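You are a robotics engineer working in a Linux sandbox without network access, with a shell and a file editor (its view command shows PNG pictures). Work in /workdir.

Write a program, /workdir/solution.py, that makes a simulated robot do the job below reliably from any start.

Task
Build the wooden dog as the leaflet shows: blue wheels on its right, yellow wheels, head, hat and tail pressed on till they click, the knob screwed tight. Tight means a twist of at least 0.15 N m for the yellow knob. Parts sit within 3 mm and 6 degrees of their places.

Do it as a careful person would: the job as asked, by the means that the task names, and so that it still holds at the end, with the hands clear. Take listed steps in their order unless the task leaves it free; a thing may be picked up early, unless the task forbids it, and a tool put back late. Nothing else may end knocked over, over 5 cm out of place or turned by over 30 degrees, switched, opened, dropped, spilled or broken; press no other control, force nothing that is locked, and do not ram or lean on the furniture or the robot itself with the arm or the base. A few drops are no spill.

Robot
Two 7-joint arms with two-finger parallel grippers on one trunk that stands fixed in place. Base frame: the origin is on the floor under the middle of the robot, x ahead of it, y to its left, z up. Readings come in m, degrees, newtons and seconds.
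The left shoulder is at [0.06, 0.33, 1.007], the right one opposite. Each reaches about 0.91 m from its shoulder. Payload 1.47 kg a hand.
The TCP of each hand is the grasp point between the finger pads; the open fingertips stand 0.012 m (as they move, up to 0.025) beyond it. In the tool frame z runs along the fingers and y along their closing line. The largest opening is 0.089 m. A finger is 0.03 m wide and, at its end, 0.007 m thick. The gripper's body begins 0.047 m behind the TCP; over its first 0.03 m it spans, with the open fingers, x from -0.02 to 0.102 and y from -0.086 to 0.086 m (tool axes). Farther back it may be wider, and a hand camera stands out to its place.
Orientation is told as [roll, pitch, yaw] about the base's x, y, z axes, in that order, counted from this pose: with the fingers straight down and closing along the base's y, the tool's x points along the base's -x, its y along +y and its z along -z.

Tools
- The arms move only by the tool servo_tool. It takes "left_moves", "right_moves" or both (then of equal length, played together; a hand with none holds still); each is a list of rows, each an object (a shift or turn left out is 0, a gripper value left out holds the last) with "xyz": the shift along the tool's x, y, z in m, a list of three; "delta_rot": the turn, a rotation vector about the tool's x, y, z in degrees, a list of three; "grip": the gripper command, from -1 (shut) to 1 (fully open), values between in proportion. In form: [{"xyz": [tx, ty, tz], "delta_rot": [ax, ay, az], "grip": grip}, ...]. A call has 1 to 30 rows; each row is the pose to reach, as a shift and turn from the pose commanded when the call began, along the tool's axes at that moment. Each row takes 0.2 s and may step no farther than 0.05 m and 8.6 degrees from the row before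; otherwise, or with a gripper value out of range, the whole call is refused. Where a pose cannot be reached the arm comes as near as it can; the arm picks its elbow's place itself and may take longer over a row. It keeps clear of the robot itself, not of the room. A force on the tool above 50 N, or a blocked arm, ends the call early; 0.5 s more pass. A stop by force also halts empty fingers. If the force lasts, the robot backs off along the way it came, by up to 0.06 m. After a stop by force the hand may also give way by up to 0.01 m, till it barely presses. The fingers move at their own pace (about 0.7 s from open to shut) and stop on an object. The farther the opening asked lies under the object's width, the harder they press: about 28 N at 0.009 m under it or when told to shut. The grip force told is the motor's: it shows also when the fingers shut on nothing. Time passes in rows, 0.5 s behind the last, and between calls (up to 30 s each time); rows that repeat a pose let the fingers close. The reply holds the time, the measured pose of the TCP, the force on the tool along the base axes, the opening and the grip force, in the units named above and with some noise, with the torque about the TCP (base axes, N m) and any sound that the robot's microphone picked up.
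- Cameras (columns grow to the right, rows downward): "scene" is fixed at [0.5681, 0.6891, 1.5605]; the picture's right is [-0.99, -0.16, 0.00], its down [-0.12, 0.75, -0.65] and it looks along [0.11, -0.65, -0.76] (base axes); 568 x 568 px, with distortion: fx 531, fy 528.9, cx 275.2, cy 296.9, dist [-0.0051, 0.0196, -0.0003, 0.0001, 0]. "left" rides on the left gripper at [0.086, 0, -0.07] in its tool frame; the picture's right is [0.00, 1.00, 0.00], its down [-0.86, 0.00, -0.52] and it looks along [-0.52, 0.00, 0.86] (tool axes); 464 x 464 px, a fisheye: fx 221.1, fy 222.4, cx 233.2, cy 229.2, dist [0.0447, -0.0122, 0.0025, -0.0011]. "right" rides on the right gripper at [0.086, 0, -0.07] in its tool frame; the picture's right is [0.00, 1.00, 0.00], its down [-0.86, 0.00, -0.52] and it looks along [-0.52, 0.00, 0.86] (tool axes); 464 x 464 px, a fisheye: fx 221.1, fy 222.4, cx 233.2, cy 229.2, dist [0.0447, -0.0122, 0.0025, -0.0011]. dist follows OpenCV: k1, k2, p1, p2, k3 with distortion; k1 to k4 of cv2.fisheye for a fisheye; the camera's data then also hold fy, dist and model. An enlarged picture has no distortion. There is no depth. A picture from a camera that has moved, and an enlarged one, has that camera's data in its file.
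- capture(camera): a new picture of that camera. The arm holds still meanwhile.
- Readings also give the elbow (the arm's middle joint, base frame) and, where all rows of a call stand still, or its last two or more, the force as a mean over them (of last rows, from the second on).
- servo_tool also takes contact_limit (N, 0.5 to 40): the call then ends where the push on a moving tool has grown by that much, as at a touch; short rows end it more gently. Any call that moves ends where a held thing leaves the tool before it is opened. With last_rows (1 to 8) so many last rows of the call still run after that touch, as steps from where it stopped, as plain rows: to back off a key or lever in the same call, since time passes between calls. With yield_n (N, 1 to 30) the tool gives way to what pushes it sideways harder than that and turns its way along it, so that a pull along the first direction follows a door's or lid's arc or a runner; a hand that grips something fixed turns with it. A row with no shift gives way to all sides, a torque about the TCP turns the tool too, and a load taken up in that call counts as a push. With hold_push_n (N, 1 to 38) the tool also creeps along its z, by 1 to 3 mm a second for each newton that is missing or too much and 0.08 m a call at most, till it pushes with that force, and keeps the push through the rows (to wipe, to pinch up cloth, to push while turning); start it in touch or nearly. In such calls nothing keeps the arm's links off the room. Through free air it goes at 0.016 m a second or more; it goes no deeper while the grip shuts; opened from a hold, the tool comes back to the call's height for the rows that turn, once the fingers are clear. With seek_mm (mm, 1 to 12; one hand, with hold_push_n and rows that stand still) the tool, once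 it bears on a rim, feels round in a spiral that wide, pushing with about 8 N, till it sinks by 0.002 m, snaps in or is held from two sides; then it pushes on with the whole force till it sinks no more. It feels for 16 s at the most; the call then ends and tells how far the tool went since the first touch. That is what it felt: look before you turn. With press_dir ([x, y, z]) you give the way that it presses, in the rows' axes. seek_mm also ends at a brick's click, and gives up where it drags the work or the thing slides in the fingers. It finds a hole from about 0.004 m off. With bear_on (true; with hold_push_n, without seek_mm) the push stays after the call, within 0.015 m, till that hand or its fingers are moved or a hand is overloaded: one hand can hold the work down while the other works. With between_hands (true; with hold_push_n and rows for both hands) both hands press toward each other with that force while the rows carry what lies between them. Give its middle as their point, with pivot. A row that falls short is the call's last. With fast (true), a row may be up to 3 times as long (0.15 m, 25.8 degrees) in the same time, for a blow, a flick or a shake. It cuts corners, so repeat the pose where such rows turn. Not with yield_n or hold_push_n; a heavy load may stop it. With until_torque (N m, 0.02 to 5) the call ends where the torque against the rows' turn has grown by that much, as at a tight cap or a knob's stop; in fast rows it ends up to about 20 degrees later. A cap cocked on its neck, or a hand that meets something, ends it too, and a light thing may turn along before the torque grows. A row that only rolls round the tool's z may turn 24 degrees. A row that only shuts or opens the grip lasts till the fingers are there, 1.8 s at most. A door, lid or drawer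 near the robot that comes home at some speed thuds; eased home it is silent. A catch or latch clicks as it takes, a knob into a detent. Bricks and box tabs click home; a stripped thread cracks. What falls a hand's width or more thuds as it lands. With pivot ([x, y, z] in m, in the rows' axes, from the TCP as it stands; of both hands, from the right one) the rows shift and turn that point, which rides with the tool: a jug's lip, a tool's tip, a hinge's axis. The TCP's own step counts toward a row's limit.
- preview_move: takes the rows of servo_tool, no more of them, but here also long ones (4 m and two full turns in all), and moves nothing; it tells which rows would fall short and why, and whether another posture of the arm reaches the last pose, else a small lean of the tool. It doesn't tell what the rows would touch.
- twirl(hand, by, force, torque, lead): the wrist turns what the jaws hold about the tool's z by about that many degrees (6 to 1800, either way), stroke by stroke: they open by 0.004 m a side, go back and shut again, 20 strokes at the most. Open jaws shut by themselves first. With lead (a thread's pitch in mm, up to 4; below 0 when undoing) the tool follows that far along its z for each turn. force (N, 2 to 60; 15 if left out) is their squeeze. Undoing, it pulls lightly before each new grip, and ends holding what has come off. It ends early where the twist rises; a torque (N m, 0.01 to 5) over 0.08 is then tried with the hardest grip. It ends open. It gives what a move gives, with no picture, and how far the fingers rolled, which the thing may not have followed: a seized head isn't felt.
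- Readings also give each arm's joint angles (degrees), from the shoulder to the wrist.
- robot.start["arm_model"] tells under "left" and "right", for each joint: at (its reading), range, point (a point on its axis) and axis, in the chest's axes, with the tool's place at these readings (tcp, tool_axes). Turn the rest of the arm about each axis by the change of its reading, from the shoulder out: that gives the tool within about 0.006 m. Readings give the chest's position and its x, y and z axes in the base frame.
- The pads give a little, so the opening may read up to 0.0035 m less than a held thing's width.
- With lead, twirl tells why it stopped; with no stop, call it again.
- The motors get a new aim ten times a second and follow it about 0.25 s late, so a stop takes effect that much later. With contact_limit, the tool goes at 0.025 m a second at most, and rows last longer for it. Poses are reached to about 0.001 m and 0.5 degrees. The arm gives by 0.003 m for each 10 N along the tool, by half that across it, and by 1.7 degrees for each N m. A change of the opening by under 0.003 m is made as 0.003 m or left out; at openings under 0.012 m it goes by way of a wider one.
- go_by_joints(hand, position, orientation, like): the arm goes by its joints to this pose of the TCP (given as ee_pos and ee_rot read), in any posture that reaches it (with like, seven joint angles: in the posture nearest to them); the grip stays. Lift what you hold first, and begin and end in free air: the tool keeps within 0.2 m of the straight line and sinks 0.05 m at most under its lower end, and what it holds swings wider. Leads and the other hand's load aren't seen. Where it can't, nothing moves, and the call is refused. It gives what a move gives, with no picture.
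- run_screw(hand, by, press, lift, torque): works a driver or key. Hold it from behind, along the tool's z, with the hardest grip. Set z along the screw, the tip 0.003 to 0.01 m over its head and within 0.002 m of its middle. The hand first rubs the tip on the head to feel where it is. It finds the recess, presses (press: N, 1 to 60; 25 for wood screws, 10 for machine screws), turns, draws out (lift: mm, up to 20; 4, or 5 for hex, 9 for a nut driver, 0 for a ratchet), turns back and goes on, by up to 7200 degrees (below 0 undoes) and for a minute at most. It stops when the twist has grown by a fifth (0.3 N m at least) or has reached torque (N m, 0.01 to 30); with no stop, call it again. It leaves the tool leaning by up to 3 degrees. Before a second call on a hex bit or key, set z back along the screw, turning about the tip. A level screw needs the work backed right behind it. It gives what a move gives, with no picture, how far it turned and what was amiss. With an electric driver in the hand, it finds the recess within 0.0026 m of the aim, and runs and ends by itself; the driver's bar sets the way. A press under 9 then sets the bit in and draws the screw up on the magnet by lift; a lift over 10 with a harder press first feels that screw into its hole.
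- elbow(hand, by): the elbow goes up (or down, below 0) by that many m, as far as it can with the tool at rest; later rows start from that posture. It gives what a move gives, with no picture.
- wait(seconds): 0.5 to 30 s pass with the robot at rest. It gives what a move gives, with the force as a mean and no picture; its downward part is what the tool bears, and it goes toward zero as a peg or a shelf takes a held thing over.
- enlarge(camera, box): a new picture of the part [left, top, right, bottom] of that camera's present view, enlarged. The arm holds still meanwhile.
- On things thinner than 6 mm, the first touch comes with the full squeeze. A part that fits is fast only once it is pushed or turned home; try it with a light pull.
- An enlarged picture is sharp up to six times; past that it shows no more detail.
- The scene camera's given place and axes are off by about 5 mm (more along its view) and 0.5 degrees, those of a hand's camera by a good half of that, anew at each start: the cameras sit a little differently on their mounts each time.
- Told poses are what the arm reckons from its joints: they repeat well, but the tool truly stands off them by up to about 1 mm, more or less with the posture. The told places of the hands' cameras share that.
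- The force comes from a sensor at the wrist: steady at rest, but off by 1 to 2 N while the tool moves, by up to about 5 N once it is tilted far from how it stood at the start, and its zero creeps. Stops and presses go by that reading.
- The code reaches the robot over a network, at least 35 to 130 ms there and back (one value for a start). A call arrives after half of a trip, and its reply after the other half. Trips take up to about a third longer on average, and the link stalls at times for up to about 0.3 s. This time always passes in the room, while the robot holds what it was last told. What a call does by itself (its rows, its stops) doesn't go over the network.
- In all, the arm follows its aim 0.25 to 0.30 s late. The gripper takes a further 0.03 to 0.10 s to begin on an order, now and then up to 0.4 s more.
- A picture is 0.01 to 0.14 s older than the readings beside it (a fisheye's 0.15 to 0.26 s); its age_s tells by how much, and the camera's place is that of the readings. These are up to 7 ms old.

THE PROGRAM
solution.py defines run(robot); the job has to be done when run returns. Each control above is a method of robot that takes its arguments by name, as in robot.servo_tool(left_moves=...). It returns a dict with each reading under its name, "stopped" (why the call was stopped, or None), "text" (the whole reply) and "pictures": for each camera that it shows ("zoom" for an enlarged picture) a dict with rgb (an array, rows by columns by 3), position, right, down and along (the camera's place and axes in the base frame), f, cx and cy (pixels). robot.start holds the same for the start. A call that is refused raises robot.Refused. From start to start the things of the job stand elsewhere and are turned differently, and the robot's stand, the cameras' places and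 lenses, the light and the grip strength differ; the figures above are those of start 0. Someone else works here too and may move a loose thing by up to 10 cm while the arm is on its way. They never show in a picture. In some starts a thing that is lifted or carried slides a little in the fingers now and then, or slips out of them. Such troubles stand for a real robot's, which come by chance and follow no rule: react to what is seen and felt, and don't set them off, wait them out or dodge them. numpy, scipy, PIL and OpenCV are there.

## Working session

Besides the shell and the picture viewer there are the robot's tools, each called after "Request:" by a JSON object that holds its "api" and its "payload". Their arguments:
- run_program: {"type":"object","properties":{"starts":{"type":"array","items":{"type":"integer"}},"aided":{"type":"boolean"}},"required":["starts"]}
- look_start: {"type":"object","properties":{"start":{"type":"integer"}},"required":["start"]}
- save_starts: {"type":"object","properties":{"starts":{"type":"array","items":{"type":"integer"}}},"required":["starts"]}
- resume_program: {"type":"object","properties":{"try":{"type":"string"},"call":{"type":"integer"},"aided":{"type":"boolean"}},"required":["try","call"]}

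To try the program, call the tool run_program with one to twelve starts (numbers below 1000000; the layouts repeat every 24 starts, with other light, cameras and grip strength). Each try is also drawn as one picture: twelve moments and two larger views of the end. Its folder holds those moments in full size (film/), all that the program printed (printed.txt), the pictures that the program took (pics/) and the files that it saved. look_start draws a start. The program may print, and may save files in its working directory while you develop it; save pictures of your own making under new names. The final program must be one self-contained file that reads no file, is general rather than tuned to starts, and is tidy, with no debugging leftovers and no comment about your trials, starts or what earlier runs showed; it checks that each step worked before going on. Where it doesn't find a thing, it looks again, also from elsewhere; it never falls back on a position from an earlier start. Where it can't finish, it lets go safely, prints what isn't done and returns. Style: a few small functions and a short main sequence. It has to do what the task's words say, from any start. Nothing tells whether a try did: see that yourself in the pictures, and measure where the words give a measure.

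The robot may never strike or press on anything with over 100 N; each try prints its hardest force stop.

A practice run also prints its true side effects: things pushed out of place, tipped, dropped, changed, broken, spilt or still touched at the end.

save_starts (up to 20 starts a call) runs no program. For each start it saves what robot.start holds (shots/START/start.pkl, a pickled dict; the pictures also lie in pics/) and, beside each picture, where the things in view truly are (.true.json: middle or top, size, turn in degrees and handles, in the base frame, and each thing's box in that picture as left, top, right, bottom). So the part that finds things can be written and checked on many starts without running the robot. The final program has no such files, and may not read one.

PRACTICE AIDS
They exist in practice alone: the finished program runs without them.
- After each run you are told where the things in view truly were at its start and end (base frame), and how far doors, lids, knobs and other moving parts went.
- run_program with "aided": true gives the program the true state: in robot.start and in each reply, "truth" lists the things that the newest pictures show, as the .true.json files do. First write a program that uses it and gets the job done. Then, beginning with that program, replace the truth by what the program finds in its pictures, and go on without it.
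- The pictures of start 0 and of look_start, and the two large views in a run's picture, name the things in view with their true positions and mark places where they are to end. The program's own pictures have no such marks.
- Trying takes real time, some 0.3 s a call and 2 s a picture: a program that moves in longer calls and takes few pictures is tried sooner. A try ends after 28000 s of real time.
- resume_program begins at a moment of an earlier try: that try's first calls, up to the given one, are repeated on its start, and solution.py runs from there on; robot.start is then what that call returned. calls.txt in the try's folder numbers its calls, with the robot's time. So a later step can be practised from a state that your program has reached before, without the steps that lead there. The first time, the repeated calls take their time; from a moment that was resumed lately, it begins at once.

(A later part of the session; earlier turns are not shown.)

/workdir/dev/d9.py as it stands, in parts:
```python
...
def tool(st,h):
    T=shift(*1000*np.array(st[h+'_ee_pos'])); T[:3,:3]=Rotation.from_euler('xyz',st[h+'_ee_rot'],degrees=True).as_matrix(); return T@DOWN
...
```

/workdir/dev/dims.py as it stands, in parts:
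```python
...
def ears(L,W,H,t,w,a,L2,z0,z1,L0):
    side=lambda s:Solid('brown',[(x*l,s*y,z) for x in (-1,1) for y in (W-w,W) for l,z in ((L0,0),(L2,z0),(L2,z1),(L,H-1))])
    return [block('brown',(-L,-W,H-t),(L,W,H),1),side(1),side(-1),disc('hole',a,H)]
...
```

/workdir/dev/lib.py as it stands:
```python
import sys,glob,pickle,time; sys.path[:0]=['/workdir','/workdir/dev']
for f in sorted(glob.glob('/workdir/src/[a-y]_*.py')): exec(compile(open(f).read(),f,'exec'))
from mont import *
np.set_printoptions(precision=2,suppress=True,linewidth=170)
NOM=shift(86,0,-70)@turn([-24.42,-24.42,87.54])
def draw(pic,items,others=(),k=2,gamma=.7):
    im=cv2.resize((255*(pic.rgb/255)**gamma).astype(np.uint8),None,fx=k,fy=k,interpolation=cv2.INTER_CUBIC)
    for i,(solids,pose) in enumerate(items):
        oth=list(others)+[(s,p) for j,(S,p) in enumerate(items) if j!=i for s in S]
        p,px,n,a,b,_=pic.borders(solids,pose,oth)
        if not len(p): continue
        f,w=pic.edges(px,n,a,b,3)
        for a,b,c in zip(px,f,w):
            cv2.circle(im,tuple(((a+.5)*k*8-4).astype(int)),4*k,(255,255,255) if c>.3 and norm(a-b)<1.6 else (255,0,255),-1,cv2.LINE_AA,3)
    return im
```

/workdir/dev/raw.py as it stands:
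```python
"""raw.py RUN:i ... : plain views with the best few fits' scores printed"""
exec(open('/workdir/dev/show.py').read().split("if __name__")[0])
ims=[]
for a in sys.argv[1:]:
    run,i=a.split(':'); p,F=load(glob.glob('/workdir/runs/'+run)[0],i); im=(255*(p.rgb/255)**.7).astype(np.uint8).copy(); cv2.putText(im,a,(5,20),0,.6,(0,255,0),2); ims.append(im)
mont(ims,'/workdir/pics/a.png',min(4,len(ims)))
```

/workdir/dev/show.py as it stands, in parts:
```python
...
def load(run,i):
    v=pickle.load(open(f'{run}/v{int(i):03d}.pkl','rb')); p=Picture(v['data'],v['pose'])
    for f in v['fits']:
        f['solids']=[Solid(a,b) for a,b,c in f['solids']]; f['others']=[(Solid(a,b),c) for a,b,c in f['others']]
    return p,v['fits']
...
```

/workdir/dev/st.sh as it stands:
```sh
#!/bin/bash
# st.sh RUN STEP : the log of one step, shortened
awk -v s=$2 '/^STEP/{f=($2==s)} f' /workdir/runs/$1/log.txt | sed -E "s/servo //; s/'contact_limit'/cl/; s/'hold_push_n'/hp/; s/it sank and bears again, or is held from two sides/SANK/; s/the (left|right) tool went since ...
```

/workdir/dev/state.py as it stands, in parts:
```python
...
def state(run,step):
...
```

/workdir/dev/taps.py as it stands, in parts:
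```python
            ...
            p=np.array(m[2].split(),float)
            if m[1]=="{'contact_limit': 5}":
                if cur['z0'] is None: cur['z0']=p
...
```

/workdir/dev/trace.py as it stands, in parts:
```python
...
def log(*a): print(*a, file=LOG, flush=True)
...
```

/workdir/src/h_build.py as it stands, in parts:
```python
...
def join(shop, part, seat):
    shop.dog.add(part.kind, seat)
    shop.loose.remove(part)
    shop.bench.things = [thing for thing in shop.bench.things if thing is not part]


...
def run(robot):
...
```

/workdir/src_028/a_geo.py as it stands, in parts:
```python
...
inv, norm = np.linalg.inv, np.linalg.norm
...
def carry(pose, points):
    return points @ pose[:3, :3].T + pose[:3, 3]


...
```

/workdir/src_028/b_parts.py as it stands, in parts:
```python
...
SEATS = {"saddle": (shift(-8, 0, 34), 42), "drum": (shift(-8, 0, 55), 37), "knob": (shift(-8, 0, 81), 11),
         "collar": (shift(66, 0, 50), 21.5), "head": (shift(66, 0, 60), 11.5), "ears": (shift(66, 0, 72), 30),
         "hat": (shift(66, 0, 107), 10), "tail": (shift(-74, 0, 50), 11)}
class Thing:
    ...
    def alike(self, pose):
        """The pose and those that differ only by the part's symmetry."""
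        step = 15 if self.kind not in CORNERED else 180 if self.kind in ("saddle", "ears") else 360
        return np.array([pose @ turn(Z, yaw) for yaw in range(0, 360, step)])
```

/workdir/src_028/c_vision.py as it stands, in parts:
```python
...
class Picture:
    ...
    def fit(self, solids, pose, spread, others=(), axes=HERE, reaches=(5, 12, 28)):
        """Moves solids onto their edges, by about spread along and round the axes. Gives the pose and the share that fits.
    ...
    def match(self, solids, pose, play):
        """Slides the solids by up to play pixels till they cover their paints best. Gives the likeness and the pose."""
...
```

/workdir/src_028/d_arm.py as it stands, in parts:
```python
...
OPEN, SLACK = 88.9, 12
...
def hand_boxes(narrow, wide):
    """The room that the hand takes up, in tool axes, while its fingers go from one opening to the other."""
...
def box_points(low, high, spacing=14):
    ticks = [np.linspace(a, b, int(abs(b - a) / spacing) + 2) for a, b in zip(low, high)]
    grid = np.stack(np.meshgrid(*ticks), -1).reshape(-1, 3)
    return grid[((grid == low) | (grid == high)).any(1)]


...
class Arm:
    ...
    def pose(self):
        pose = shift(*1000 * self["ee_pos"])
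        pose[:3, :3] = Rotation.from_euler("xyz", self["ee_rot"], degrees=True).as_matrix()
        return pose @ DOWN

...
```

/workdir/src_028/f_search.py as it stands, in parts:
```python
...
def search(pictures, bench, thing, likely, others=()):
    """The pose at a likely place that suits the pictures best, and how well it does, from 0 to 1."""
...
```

View /workdir/runs/028_start65/film.png

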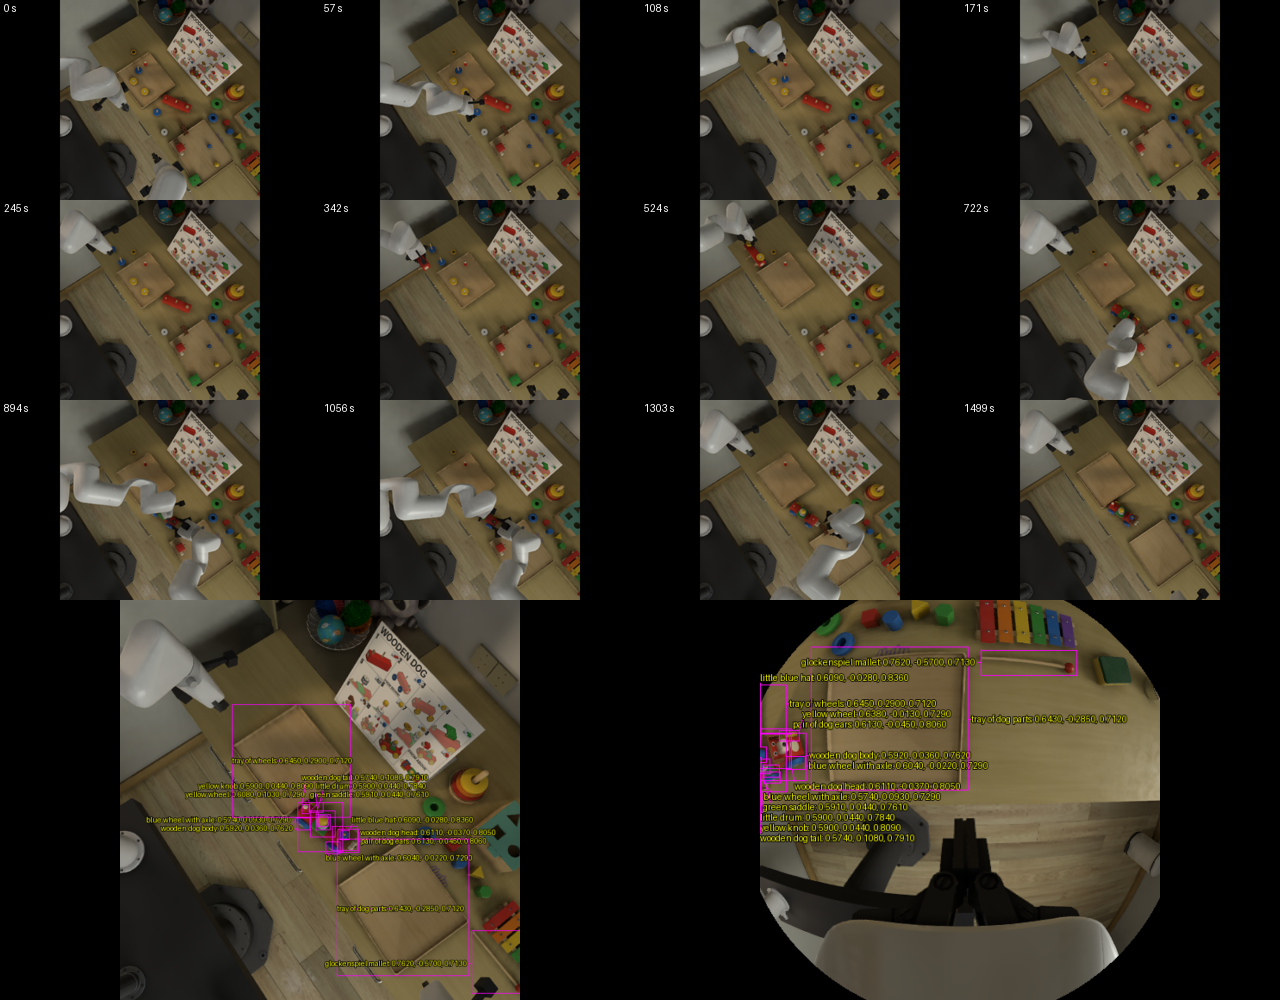

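```bash
cd /workdir; bash dev/st.sh 028_start65 10 200 | tail -22; python dev/show.py 028_start65 73 75 76 77 78 80; cat dev/show.py
```

```text
 v67 fit red 6 share 0.72 at [ 604.8  -241.52  733.67] moved [-0.95  1.32 -0.52 -0.7   3.47  1.04]
 #579 t1180 r {cl: 4} [ 592.5 -249.1  739.6] F [-0.1, -0.6, -0.2] w68.0 g27  
 #584 t1186 r {cl: 3} [ 592.3 -249.7  736.7] F [-0.8, -1.1, 0.8] w68.0 g28 7: TOUCH 
 v68 search head 0.84 [ 601.95 -239.14  710.5 ] up [ 0. -0.  1.]
 PICK head right lean 0 -> 1 w46 tcp [ 0.    0.   36.19] to [613.43 -47.2  776.02] [-0.   -0.01  1.  ]
 #594 t1212 r {cl: 6} [ 602.2 -239.2  746.1] F [-0.3, -1.1, 0.2] w58.3 g0  
 v69 fit red 31 share 0.82 at [595.56  17.18 717.76] moved [-0.65  0.63  0.76 -0.32  0.41  0.39]
 v70 fit red 6 share 0.76 at [613.79 -47.39 801.26] moved [ 0.41 -0.08  1.14 -0.49 -0.44 -0.08]
 #603 t1224 r {cl: 3} [613.4 -46.2 827.6] F [0.2, -0.8, -0.5] w46.0 g28  
 #608 t1230 r {cl: 5} [613.2 -45.7 822.6] F [-0.1, -1.5, -0.9] w46.0 g28 6: TOUCH 
 #613 t1236 r {cl: 5} [614.4 -45.9 823.6] F [-0.6, -1.4, -0.2] w46.0 g28 5: TOUCH 
 #618 t1242 r {cl: 5} [614.3 -44.9 823.9] F [-0.4, -0.9, 0.2] w46.0 g28 6: TOUCH 
 #623 t1248 r {cl: 5} [612.8 -43.8 824.9] F [-0.2, -1.2, 0.0] w46.0 g27 5: TOUCH 
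 #628 t1254 r {cl: 5} [611.9 -46.5 824.8] F [-0.5, -1.1, 0.0] w46.0 g28 6: TOUCH 
 #633 t1261 r {cl: 5} [613.  -47.2 814. ] F [-1.3, -1.6, 2.8] w46.0 g28  
 v71 fit red 31 share 0.90 at [594.96  16.91 717.85] moved [-0.78 -0.4   0.85 -0.25  0.43 -0.32]
 v72 fit red 6 share 0.87 at [612.59 -46.85 779.64] moved [ 0.21 -0.25 -0.36  0.01 -0.32  0.48]
 SEATED head True [ 0.29  0.14  1.64  0.32 -0.08  0.48]
 #643 t1276 r {cl: 3} [612.8 -46.3 860.2] F [-0.4, -1.1, 0.9] w0.0 g22 15: TOUCH 
 #644 t1277 r {hp: 8} [613.9 -45.5 859.6] F [-0.8, -1.7, 7.2] w0.0 g22  
 #645 t1279 r {hp: 12} [614.3 -45.7 858.7] F [-2.4, -2.8, 11.7] w0.0 g22  heard: snap
 v73 fit red 31 share 0.85 at [595.02  17.15 717.79] moved [-0.12  0.13  0.79 -0.18  0.78  0.5 ]
"""show.py RUNDIR n n n ... : overlays of the fits in saved views"""
exec(open('/workdir/dev/lib.py').read())
def load(run,i):
    v=pickle.load(open(f'{run}/v{int(i):03d}.pkl','rb')); p=Picture(v['data'],v['pose'])
    for f in v['fits']:
        f['solids']=[Solid(a,b) for a,b,c in f['solids']]; f['others']=[(Solid(a,b),c) for a,b,c in f['others']]
    return p,v['fits']
if __name__=='__main__' and len(sys.argv)>2:
    run=glob.glob('/workdir/runs/'+sys.argv[1])[0]; ims=[]
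    for i in sys.argv[2:]:
        p,F=load(run,i); im=(255*(p.rgb/255)**.7).astype(np.uint8).copy()
        for f in F:
            pts,px,n,a,b,_=p.borders(f['solids'],f['pose'],f['others'])
            if not len(px): continue
            g,w=p.edges(px,n,a,b,3)
            for a,b,c in zip(px,g,w): cv2.circle(im,tuple((a*8).astype(int)),5,(255,255,255) if c>.3 and norm(a-b)<1.6 else (255,0,255),-1,cv2.LINE_AA,3)
        cv2.putText(im,i,(5,20),0,.7,(0,255,0),2); ims.append(im)
    mont(ims,'/workdir/pics/a.png',min(4,len(ims)))
```

View /workdir/pics/a.png

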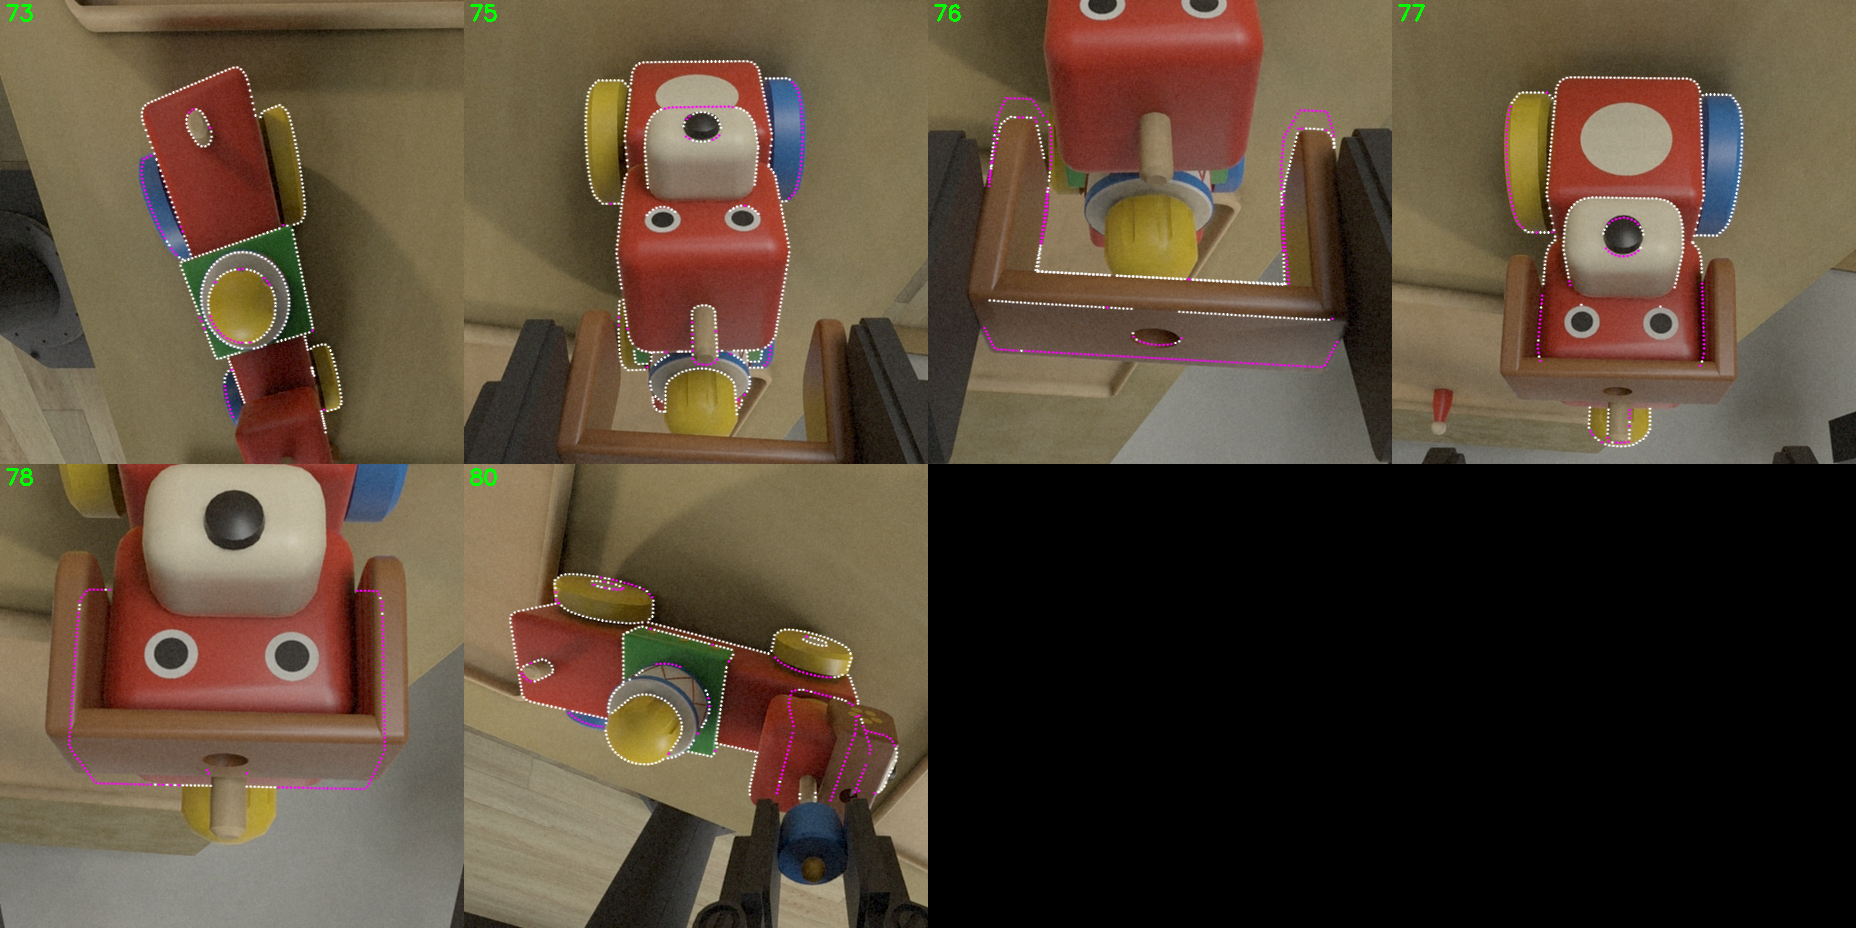

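```bash
cd /workdir; cat > dev/seated.py <<'EOF'
import glob,re,sys,collections
import numpy as np
S=collections.defaultdict(list); H=collections.defaultdict(list)
for pat in sys.argv[1:]:
  for r in sorted(glob.glob('/workdir/runs/'+pat)):
    L=open(r+'/log.txt').read().split('\n')
    for i,l in enumerate(L):
        m=re.match(r'\s*SEATED (.*) (True|False) \[(.*)\]',l)
        if m:
            sh=re.search(r'v(\d+) fit.*share (\S+)',L[i-1]); off=np.array(m[3].split(),float)
            if sh: S[m[1]].append((float(sh[2]),r.split('/')[-1].replace('_start',':')+':'+sh[1],m[2][0],np.hypot(*off[:2]),off[2],np.linalg.norm(off[3:])))
for k,v in S.items():
    v.sort(); a=np.array([x[3:] for x in v if x[2]=='T'])
    print(k,len(v),'shares',' '.join('%.2f%s'%(x[0],'' if x[2]=='T' else 'F') for x in v[:8]),'med %.2f'%v[len(v)//2][0],'| xy max %.1f z %.1f..%.1f rot max %.1f'%(a[:,0].max(),a[:,1].min(),a[:,1].max(),a[:,2].max()),'|',[x[1] for x in v[:3]])
EOF
python dev/seated.py '028_*' '027_*'; for r in runs/028_* runs/027_*; do echo "$r $(awk '/^STEP/{f=($2==11)} f' $r/log.txt | grep -E 'PICK|fit brown' | sed -E 's/.*(v[0-9]+) fit brown 4 share (\S+) at.*moved/\1 \2/; s/.*PICK ears \S+ lean/P/; s/tcp.*//; s/ +/ /g' | tr '\n' '|' | cut -c1-330)"; done
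```

```text
yellow wheel 50 shares 0.01F 0.02F 0.02F 0.06F 0.07F 0.07F 0.93 0.94 med 1.00 | xy max 1.3 z 1.8..3.2 rot max 0.9 | ['027:58:41', '027:51:28', '027:51:32']
saddle 22 shares 0.94 0.96 0.96 0.96 0.97 0.97 0.97 0.97 med 0.98 | xy max 1.1 z -1.2..0.2 rot max 1.1 | ['027:54:46', '027:51:69', '027:55:46']
drum 22 shares 0.87 0.87 0.88 0.88 0.88 0.90 0.90 0.91 med 0.92 | xy max 1.4 z -0.5..0.8 rot max 2.5 | ['027:52:66', '028:67:45', '027:49:48']
knob 47 shares 0.05F 0.07F 0.07F 0.66 0.72 0.74 0.77 0.78 med 0.86 | xy max 1.1 z -0.6..9.0 rot max 1.8 | ['027:56:57', '027:56:53', '027:56:55']
collar 22 shares 0.89 0.92 0.93 0.94 0.94 0.94 0.95 0.97 med 0.98 | xy max 0.7 z -0.3..0.6 rot max 1.7 | ['027:55:71', '027:49:62', '027:57:89']
head 20 shares 0.77 0.85 0.86 0.86 0.87 0.87 0.88 0.89 med 0.90 | xy max 0.6 z -0.0..2.5 rot max 1.1 | ['027:58:164', '027:57:116', '027:56:90']
ears 20 shares 0.43 0.76 0.80 0.82 0.83 0.84 0.86 0.90 med 0.90 | xy max 1.4 z -3.1..0.7 rot max 2.5 | ['028:65:78', '027:50:115', '027:58:170']
hat 21 shares 0.32F 0.33F 0.38F 0.77 0.77 0.86 0.86 0.86 med 0.92 | xy max 1.1 z 0.7..3.6 rot max 2.6 | ['027:51:121', '027:51:119', '027:51:117']
tail 17 shares 0.85 0.86 0.90 0.94 0.95 0.97 0.97 0.98 med 0.98 | xy max 0.8 z -0.0..1.9 rot max 0.8 | ['028:63:91', '028:65:89', '028:61:81']
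runs/028_start60 P 0 -> 1 w58 |v73 0.80 [ 1.34 -1.41 -0.84 -3.72 -1.32 0.77]|v75 0.84 [-0.11 -0.13 -0.61 -0.4 0.14 -0.85]|
runs/028_start61 P 0 -> 0 w58 |v68 0.73 [ 1.13 -0.38 -0.03 -0.84 0.11 -0.25]|v70 0.93 [ 0.33 0.31 -0.18 0.24 0.04 0.46]|
runs/028_start62 P 15 -> 15 w58 |v67 0.69 [ 0.11 0.05 -0.09 0.21 -0.34 0.03]|P 0 -> 0 w58 |v70 0.75 [-0.34 0.36 0.54 0.58 0.79 0.65]|v72 0.93 [-0.44 -0.36 -0.36 0.17 0.26 -0.39]|
runs/028_start63 P 0 -> 0 w58 |v74 0.71 [-0.09 0.05 0.73 -0.12 0.71 0.81]|v76 0.93 [-0.15 -0.18 -0.24 0.46 -0.17 -0.49]|
runs/028_start64 P 0 -> 0 w58 |v82 0.73 [ 1.45 0.12 -1.05 -0.07 -0.06 0.17]|v84 0.95 [-0.61 -0.33 0.65 0.11 0.94 -0.02]|
runs/028_start65 P 15 -> 15 w58 |v76 0.46 [0.76 1.71 3.13 3.27 1.75 0.59]|v76 0.61 [-4.25 1.67 -1.56 3.55 22.93 1.6 ]|v78 0.43 [-0.23 1.36 -3.13 0.33 0.36 2.41]|
runs/028_start66 P 0 -> 0 w58 |v70 0.61 [ 0.57 0.24 0.11 0.22 -0.32 0.51]|v70 0.61 [ 0.79 0.25 -0.03 0.25 -0.38 0.58]|v72 0.90 [-0.92 0.38 0.54 -0.18 0.37 0.24]|
runs/028_start67 P 45 -> 45 w58 |v72 0.86 [-0.32 -0.1 1.36 -0.69 -0.1 0.69]|v74 0.82 [ 0.94 -0.11 0.57 -0.08 -1.23 -0.09]|
runs/028_start68 P 0 -> 0 w58 |v79 0.67 [-0.05 -0.16 0.28 -0.35 0.9 -0.69]|v81 0.91 [ 0.34 0.39 -0.51 0.13 -0.24 1.21]|
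runs/028_start69 P 15 -> 15 w58 |v74 0.81 [0.58 0.59 1.11 0.88 0.44 0.64]|v76 0.90 [ 0.19 0.22 0.13 0.78 0.17 -0.44]|
runs/028_start70 P 6 -> 1 w58 |v66 0.65 [ 0.98 0.1 -0.07 0.22 0.16 -0.3 ]|v68 0.95 [ 0.06 0.25 -0.07 0.39 0.41 0.25]|
runs/028_start71 P 0 -> 0 w58 |v70 0.56 [-0.54 0.07 -0.01 -0.12 3.47 -0.02]|v70 0.56 [-0.29 0.06 -0.49 -0.04 3.97 0.15]|v72 0.97 [ 0.25 -0.07 0.28 0.51 -0.04 0.26]|
runs/027_start48 
runs/027_start49 
runs/027_start50 P 15 -> 15 w58 |v113 0.71 [ 0.41 0.45 -0.03 0.48 -0.05 0.13]|v115 0.76 [ 0.26 0.22 -0.08 0.28 0.1 -0.65]|
runs/027_start51 P 15 -> 15 w58 |v102 0.75 [ 0.48 -0.29 0.35 -0.62 -0.19 -0.49]|P 1 -> 1 w58 |v103 0.69 [-0.93 -0.2 -5.3 -0.53 0.42 -0.66]|P 0 -> 1 w58 |v110 0.71 [ 0.25 0.49 0.75 0.81 -0.1 0.54]|v112 0.95 [ 0.56 0.06 -0.24 0.48 -0.18 -0.84]|
runs/027_start52 P 30 -> 30 w58 |v93 0.83 [ 0.17 -0.74 0.57 -1.05 -0.18 0.09]|v95 0.91 [-0.33 0.45 0.64 0.02 0.11 0.8 ]|
runs/027_start53 
runs/027_start54 P 15 -> 15 w58 |v124 0.67 [ 0.06 1.71 -2.23 3.48 0.55 -1.78]|v126 0.83 [ 0.24 0.12 0.17 -0.1 0.09 0.96]|
runs/027_start55 
runs/027_start56 P 15 -> 15 w58 |v94 0.72 [-0.44 -0.32 -0.45 -0.59 0.84 -0.24]|v96 0.90 [ 0.3 0.41 -0.51 0.35 -0.07 0.49]|
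runs/027_start57 P 30 -> 30 w58 |v119 0.60 [-0.79 -0.27 1.5 -0.75 1.12 0.77]|v119 0.59 [-0.92 -0.29 1.9 -0.81 1.12 0.77]|P 30 -> 30 w58 |v122 0.78 [-0.62 0.66 0.14 0.85 0.15 0.31]|v124 0.90 [-0.59 -0.12 0.49 -0.75 0.31 -0.21]|
runs/027_start58 P 15 -> 15 w58 |v168 0.68 [-0.11 0.03 2.36 0.18 0.39 -0.42]|v170 0.80 [-0.54 -0.31 0.13 0.17 0.62 0.3 ]|
runs/027_start59 P 30 -> 30 w58 |v88 0.75 [-0.93 0.46 -4.32 0.66 -1.9 0.14]|P 0 -> 0 w58 |v89 0.63 [-0.69 0.21 -2.03 0.44 3.51 0.51]|v89 0.76 [-0.87 0.09 -2.92 0.12 8.59 -0.04]|P 0 -> 0 w58 |v96 0.69 [ 1.81 0.14 -0.95 0.3 -0.67 0. ]|v98 0.86 [ 0.26 0.28 -0.12 0.27 -0.15 0.83]|
```

```bash
cd /workdir; cat dev/state.py; python dev/raw.py 028_start65:74 028_start65:76; cp pics/a.png pics/b.png; cat > /tmp/m.py <<'EOF'
import subprocess,cv2,numpy as np
ims=[]
for r,i in (('60',73),('61',68),('63',74),('66',70),('67',72),('68',79),('70',66),('71',70)):
    subprocess.run(['python','dev/show.py','028_start'+r,str(i)]); ims.append(cv2.imread('pics/a.png'))
cv2.imwrite('pics/a.png',np.vstack([np.hstack(ims[:4]),np.hstack(ims[4:])]))
EOF
python /tmp/m.py
```

```text
exec(open('/workdir/dev/show.py').read().split("if __name__")[0])
def log(*a): pass
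def state(run,step):
    st=pickle.load(open(f'/workdir/runs/{run}/s{int(step):02d}.pkl','rb')); n=int(run.split('start')[1].split('_')[0])
    class R: start=pickle.load(open(f'/workdir/shots/{n if __import__("os").path.exists(f"/workdir/shots/{n}") else n%24}/start.pkl','rb'))
    shop=Workshop(R()); shop.bench=Bench([np.array(t) for t in st['trays']])
    shop.dog=Thing('body',np.array(st['dog'][1])); shop.loose=[Thing(k,np.array(p)) for k,p,_ in st['loose']]
    for k,s in st['joined']: shop.dog.add(k,np.array(s))
    shop.bench.things=[shop.dog]+[t for t,l in zip(shop.loose,st['loose']) if l[2]]
    return shop
```

View /workdir/pics/a.png

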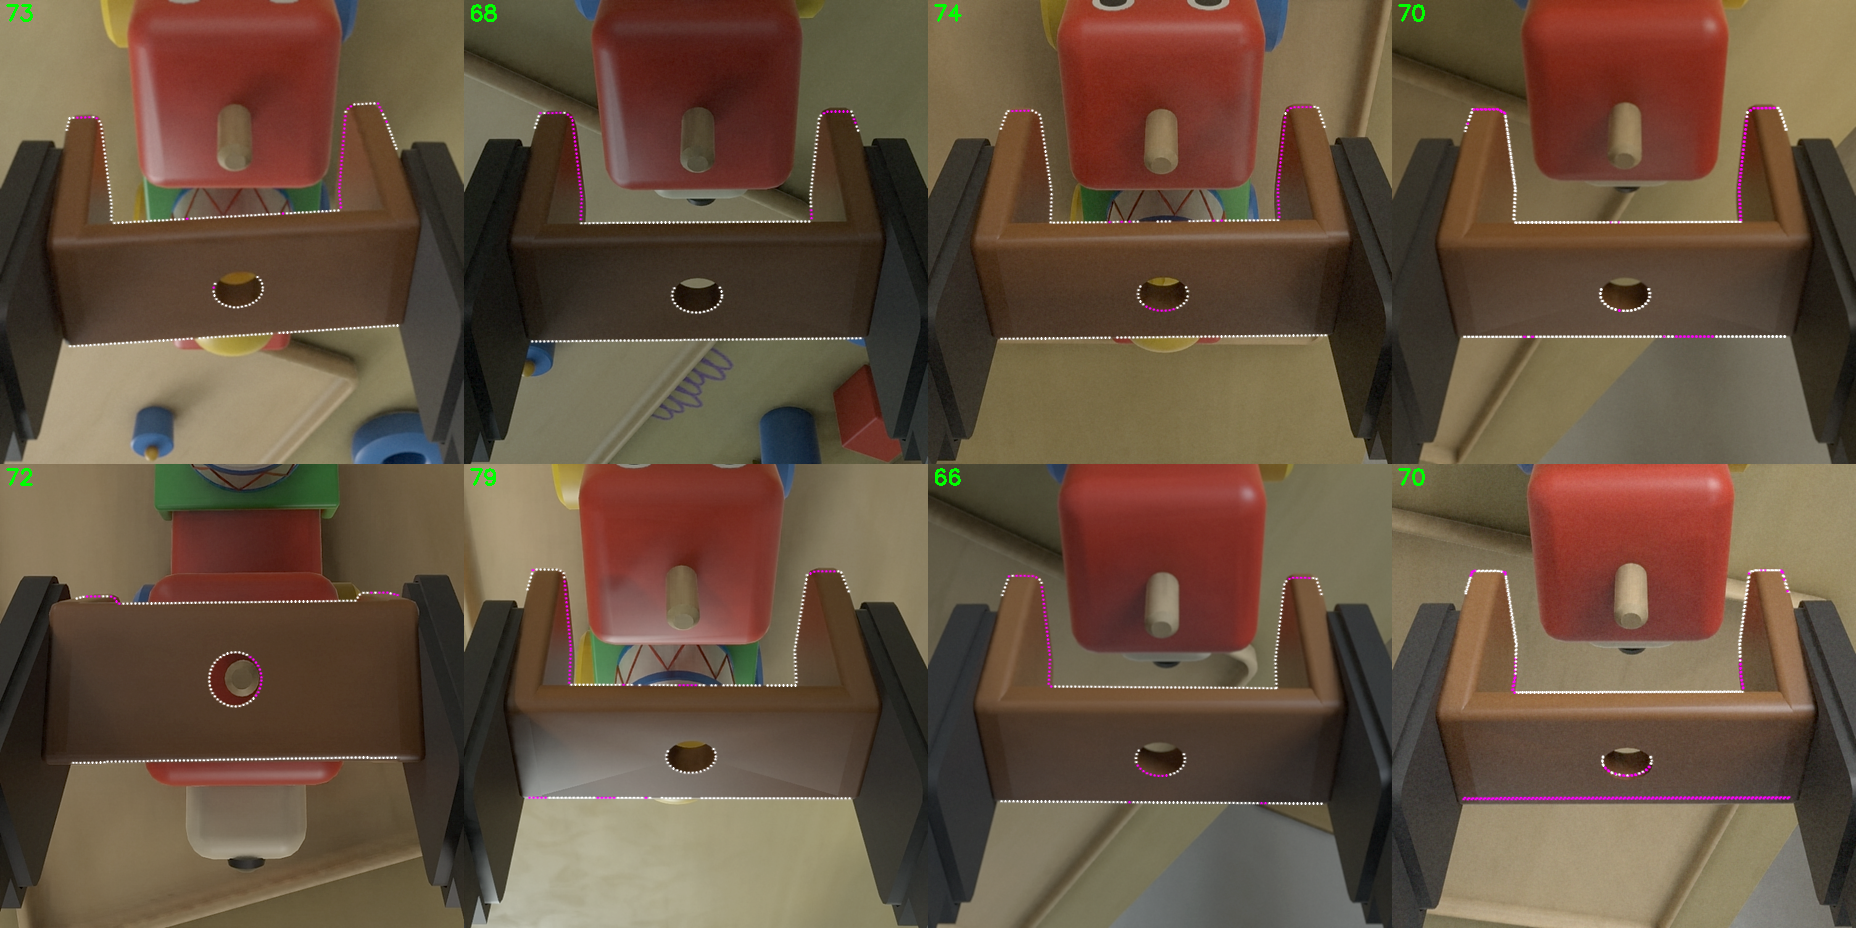

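View /workdir/pics/b.png

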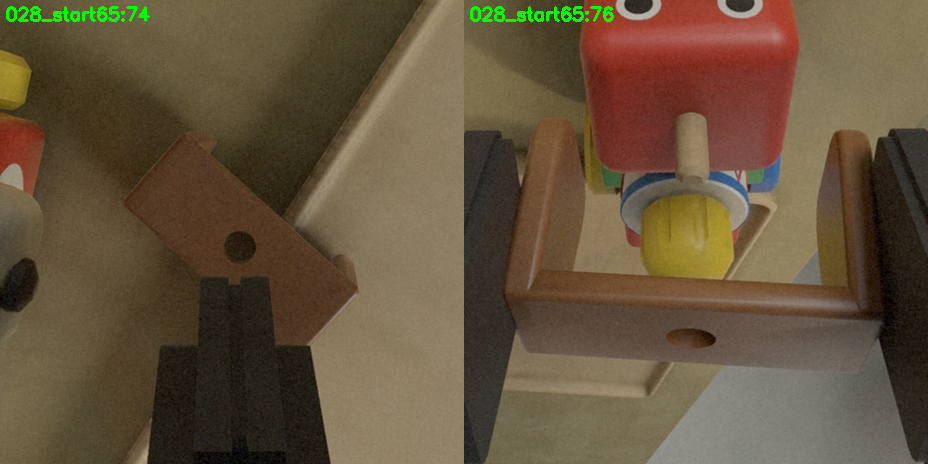

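```bash
cd /workdir; cat > /tmp/c.py <<'EOF'
exec(open('/workdir/dev/state.py').read())
shop=state('028_start65',11); ears=[t for t in shop.loose if t.kind=='ears'][0]
p,F=load('/workdir/runs/028_start65',74)
ears.pose=min((f['pose'] for f in F),key=lambda q:norm(q[:3,3]-[642.42,-124.84,706.41]))
plan=shop.plan(ears,[ears.pose,ears.alike(shop.dog.pose@SEATS['ears'][0])]); arm,grip,w,course=plan; tool=course[0]@grip; print(tool.round(2))
for b,(lo,hi) in enumerate(hand_boxes(w,w+SLACK)):
    P=carry(tool,box_points(lo,hi,3)); best=(1e9,)
    for dz in range(0,120,5):
      for k,s in enumerate(shop.dog.solids):
        Q=carry(inv(shop.dog.pose),P+(0,0,dz)); d=(Q@s.planes[:,:3].T+s.planes[:,3]).max(1).min()
        best=min(best,(round(d,1),dz,k,s.paint))
    print(b,lo,hi,best)
EOF
python /tmp/c.py; for s in 60 63 64 65 68 69; do echo "== $s"; grep -B7 MISHAP runs/028_start$s/log.txt | sed -E "s/servo //; s/'contact_limit'/cl/; s/ T \[[^]]*\]//; s/^ +/ /" | cut -c1-190; done
```

```text
[[   0.95   -0.21   -0.25  656.16]
 [  -0.2    -0.98    0.05 -127.69]
 [  -0.26    0.     -0.97  744.42]
 [   0.      0.      0.      1.  ]]
0 (-15.5, np.float64(29.2), np.float64(9.156231291994139)) (15.5, np.float64(42.7), np.float64(21.15623129199414)) (np.float64(59.2), 65, 34, 'hole')
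1 (-15.5, np.float64(29.2), np.float64(-20.84376870800586)) (15.5, np.float64(48.2), np.float64(9.156231291994139)) (np.float64(60.0), 55, 34, 'hole')
2 (-15, np.float64(29.2), np.float64(-36.84376870800586)) (15, np.float64(63.2), np.float64(-20.84376870800586)) (np.float64(63.2), 25, 34, 'hole')
3 (-15, np.float64(29.2), -95) (15, np.float64(83.2), np.float64(-36.84376870800586)) (np.float64(64.9), 10, 34, 'hole')
4 [-15.5  -29.2    9.16] [ 15.5  -42.7   21.16] (np.float64(7.0), 65, 32, 'white')
5 [-15.5  -29.2  -20.84] [ 15.5  -48.2    9.16] (np.float64(10.0), 55, 32, 'white')
6 [-15.   -29.2  -36.84] [ 15.   -63.2  -20.84] (np.float64(18.1), 25, 32, 'white')
7 [-15.  -29.2 -95. ] [ 15.   -83.2  -36.84] (np.float64(22.1), 10, 32, 'white')
8 (-24, -51, -82) (32, 51, -45) (np.float64(15.5), 0, 32, 'white')
9 (-57, -45, -135) (40, 45, -82) (np.float64(23.9), 0, 31, 'red')
10 (40, -16, -100) (114, 16, -64) (np.float64(85.4), 0, 32, 'white')
11 (-45, -45, -260) (45, 45, -135) (np.float64(52.1), 0, 33, 'wood')
== 60
 v52 fit yellow 1 share 0.90 at [674.65 -56.79 798.18] moved [ 0.06  0.19  0.6   0.53  0.01 -0.21]
 SEATED knob True [ 0.13 -0.15  0.6  -0.26 -0.46 -0.22]
STEP 9 putting the collar on call 427
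 v53 search collar 0.96 [746.09 427.55 705.03] up [-0.  0.  1.]
 PICK collar left lean 0 -> 1 w38 tcp [ 0.    0.   28.08] to [638.32   7.34 766.21] [-0.    0.01  1.  ]
 #436 t958 l {cl: 6} [745.9 427.4 732.7] F [0.1, -0.7, 0.0] w49.7 g0  
 #438 t961 l  [711.3 292.4 770.6] F [0.2, -0.6, -0.1] w0.0 g23 7: the held thing left the tool 
MISHAP the left arm was stopped: stopped in row 7 (left hand): the held thing left the tool; the commanded pose is now the measured one
--
 #671 t1404 l  [ 702.4 -103.8  854.4] F [-0.3, 0.0, -0.1] w20.0 g28  left hand out of reach, approached as far as the arm can: row 15 (row 15: joint 1 at its end (1 is at the shoulder); shor
 #672 t1405 l  [ 703.  -103.5  854. ] F [-0.2, -0.5, -0.4] w20.0 g28  left hand out of reach, approached as far as the arm can: row 1 (row 1: joint 1 at its end (1 is at the shoulder); short
 joints left [ 175.1  -88.2  -87.8   69.7 -107.9   67.7   37.4]
 #673 t1406 l  [ 702.8 -103.7  853.8] F [-0.4, -0.7, -0.4] w20.0 g28  left hand out of reach, approached as far as the arm can: row 1 (row 1: joint 1 at its end (1 is at the shoulder); short
 #674 t1407 l  [ 703.7 -103.1  854.2] F [-0.2, -0.6, -0.2] w20.0 g28  left hand out of reach, approached as far as the arm can: row 1 (row 1: joint 1 at its end (1 is at the shoulder); short
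 #675 t1408 l  [ 703.6 -103.1  854.3] F [-0.1, -0.5, -0.2] w20.0 g28  left hand out of reach, approached as far as the arm can: row 1 (row 1: joint 1 at its end (1 is at the shoulder); short
 #676 t1408 l  [ 703.6 -103.1  854.3] F [-0.1, -0.4, -0.4] w20.0 g28  left hand out of reach, approached as far as the arm can: row 1 (row 1: joint 1 at its end (1 is at the shoulder); short
MISHAP the left arm fell short
== 63
 #555 t1194 l {cl: 3} [596.4 261.8 864.1] F [-0.1, -0.1, 0.7] w0.0 g22 14: TOUCH 
 #556 t1196 l {'hold_push_n': 8} [598.3 261.8 863.4] F [-0.8, -0.2, 7.9] w0.0 g22  
 #557 t1197 l {'hold_push_n': 12} [598.  261.2 862.2] F [-3.1, -0.4, 12.0] w0.0 g22  heard: snap
 v65 fit red 31 share 0.82 at [596.39 328.69 722.05] moved [ 0.36  0.24  0.05  0.06 -0.13  0.23]
STEP 11 putting the ears on call 560
 v66 search ears 0.00 [605.26  -4.41 704.94] up [-0.  0.  1.]
 v67 search ears 0.00 [605.26  -4.41 704.94] up [-0.  0.  1.]
MISHAP the ears is not where it was
== 64
 #146 t282 l {'hold_push_n': 10, 'seek_mm': 3} [630.1 436.5 802.2] F [0.0, -0.5, -1.1] w49.9 g27 3: it sank and bears again, or is held from two sides the left tool went since the first touc
 #147 t283 l {cl: 3} [630.1 436.5 802.1] F [0.3, -0.5, -1.9] w49.9 g28 3: TOUCH 
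 #148 t290 l {'hold_push_n': 12, 'seek_mm': 3} [632.8 435.3 795.8] F [0.1, -0.1, -3.3] w49.9 g28 3: it sank and bears again, or is held from two sides the left tool went since the first touc
 #149 t292 l {cl: 3} [633.6 435.4 791.3] F [0.1, -0.5, -2.8] w49.9 g29 6: TOUCH 
 #150 t296 l {'hold_push_n': 14, 'seek_mm': 3} [636.7 430.1 777.3] F [0.3, -0.6, -2.1] w49.9 g28 3: it sank and bears again, or is held from two sides the left tool went since the first touc
 #151 t297 l {cl: 3} [636.8 430.3 777.3] F [0.3, -0.7, -2.4] w49.9 g28 2: TOUCH 
 v18 fit blue 3 share 0.11 at [645.57 396.77 705.  ] moved [ 3.22 -0.7   0.   -0.01 -0.    1.07]
MISHAP the blue wheel is not where it should be
== 65
 #28 t69 l {cl: 6} [573.9  66.  763.1] F [0.0, 0.1, 0.1] w19.6 g0  
 #33 t79 l {cl: 6} [587.1 604.4 787.4] F [0.1, -0.4, -0.6] w8.0 g28  
 v7 fit blue 3 share 0.98 at [587.44 604.52 729.7 ] moved [-0.29  0.23 -0.13  0.18 -0.42 -0.05]
 #37 t83 l {cl: 4} [586.6 603.4 768.4] F [-0.2, -0.4, -0.3] w8.0 g28  
 #42 t89 l {cl: 3} [585.9 604.  762.9] F [0.0, -0.2, -0.2] w8.0 g28 6: TOUCH 
 v8 search blue wheel 0.00 [643.03 365.01 709.9 ] up [ 0. -0.  1.]
 v9 search blue wheel 0.00 [643.03 365.01 709.9 ] up [ 0. -0.  1.]
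MISHAP the blue wheel is not where it was
== 68
 v43 fit white 5 share 1.00 at [603.75 318.69 777.3 ] moved [-0.18 -0.11  0.37  0.04  0.06  0.16]
 SEATED drum True [-0.06  0.2   0.37  0.05 -0.05  0.16]
STEP 7 putting the knob on call 336
 #340 t609 r {cl: 6} [ 697.8 -305.   799.4] F [0.1, -0.2, 0.3] w51.6 g0  
 v44 search knob 0.81 [ 718.64 -304.23  710.23] up [-0.  0.  1.]
 PICK knob right lean 45 -> 45 w28 tcp [-9.75  0.   30.65] to [603.99 318.74 802.94] [0. 0. 1.]
 #346 t619 r {cl: 6} [ 709.2 -303.9  740.7] F [-0.1, -0.3, 0.4] w39.6 g0  
MISHAP the grip on the knob missed
--
 v49 search knob 0.80 [ 641.64 -302.47  710.25] up [-0.  0.  1.]
 PICK knob right lean 45 -> 45 w28 tcp [-6.9  -6.9  30.65] to [605.25 318.58 802.76] [0. 0. 1.]
 #373 t688 r {cl: 6} [ 635.2 -309.2  740.7] F [-0.4, 0.2, 0.0] w40.0 g0  
 #376 t696 r  [603.2 216.5 841.4] F [-0.1, -0.2, -0.3] w27.6 g28  right hand out of reach, approached as far as the arm can: row 5 (row 5: the arm is stretched; short by 0.023 m and 1.0 degr
 #377 t697 r  [603.1 217.8 842.6] F [-0.2, 0.0, 0.2] w27.6 g28  right hand out of reach, approached as far as the arm can: row 1 (row 1: the arm is stretched; short by 0.031 m and 1.0 degree
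 #378 t698 r  [602.  216.2 863.8] F [-0.2, 0.3, -0.3] w27.6 g28  right hand out of reach, approached as far as the arm can: row 2 (row 2: the arm is stretched; short by 0.008 m and 0.0 degre
 REFUSED go_by_joints it found no way there; nothing moved
MISHAP the right arm found no way: it found no way there; nothing moved
== 69
 v2 search collar 0.72 [668.5  537.84 704.95] up [-0. -0.  1.]
 v2 search knob 0.85 [ 714.39 -355.77  709.98] up [ 0. -0.  1.]
 v2 search hat 0.71 [ 703.12 -269.16  709.98] up [0. 0. 1.]
 v2 search tail 0.77 [692.33 440.4  721.78] up [-0.99  0.   -0.1 ]
STEP 1 mounting the blue wheels call 20
 v6 search blue wheel 0.00 [622.83  96.97 704.95] up [0. 0. 1.]
 v7 search blue wheel 0.00 [622.83  96.97 704.95] up [0. 0. 1.]
MISHAP the blue wheel is not where it was
```

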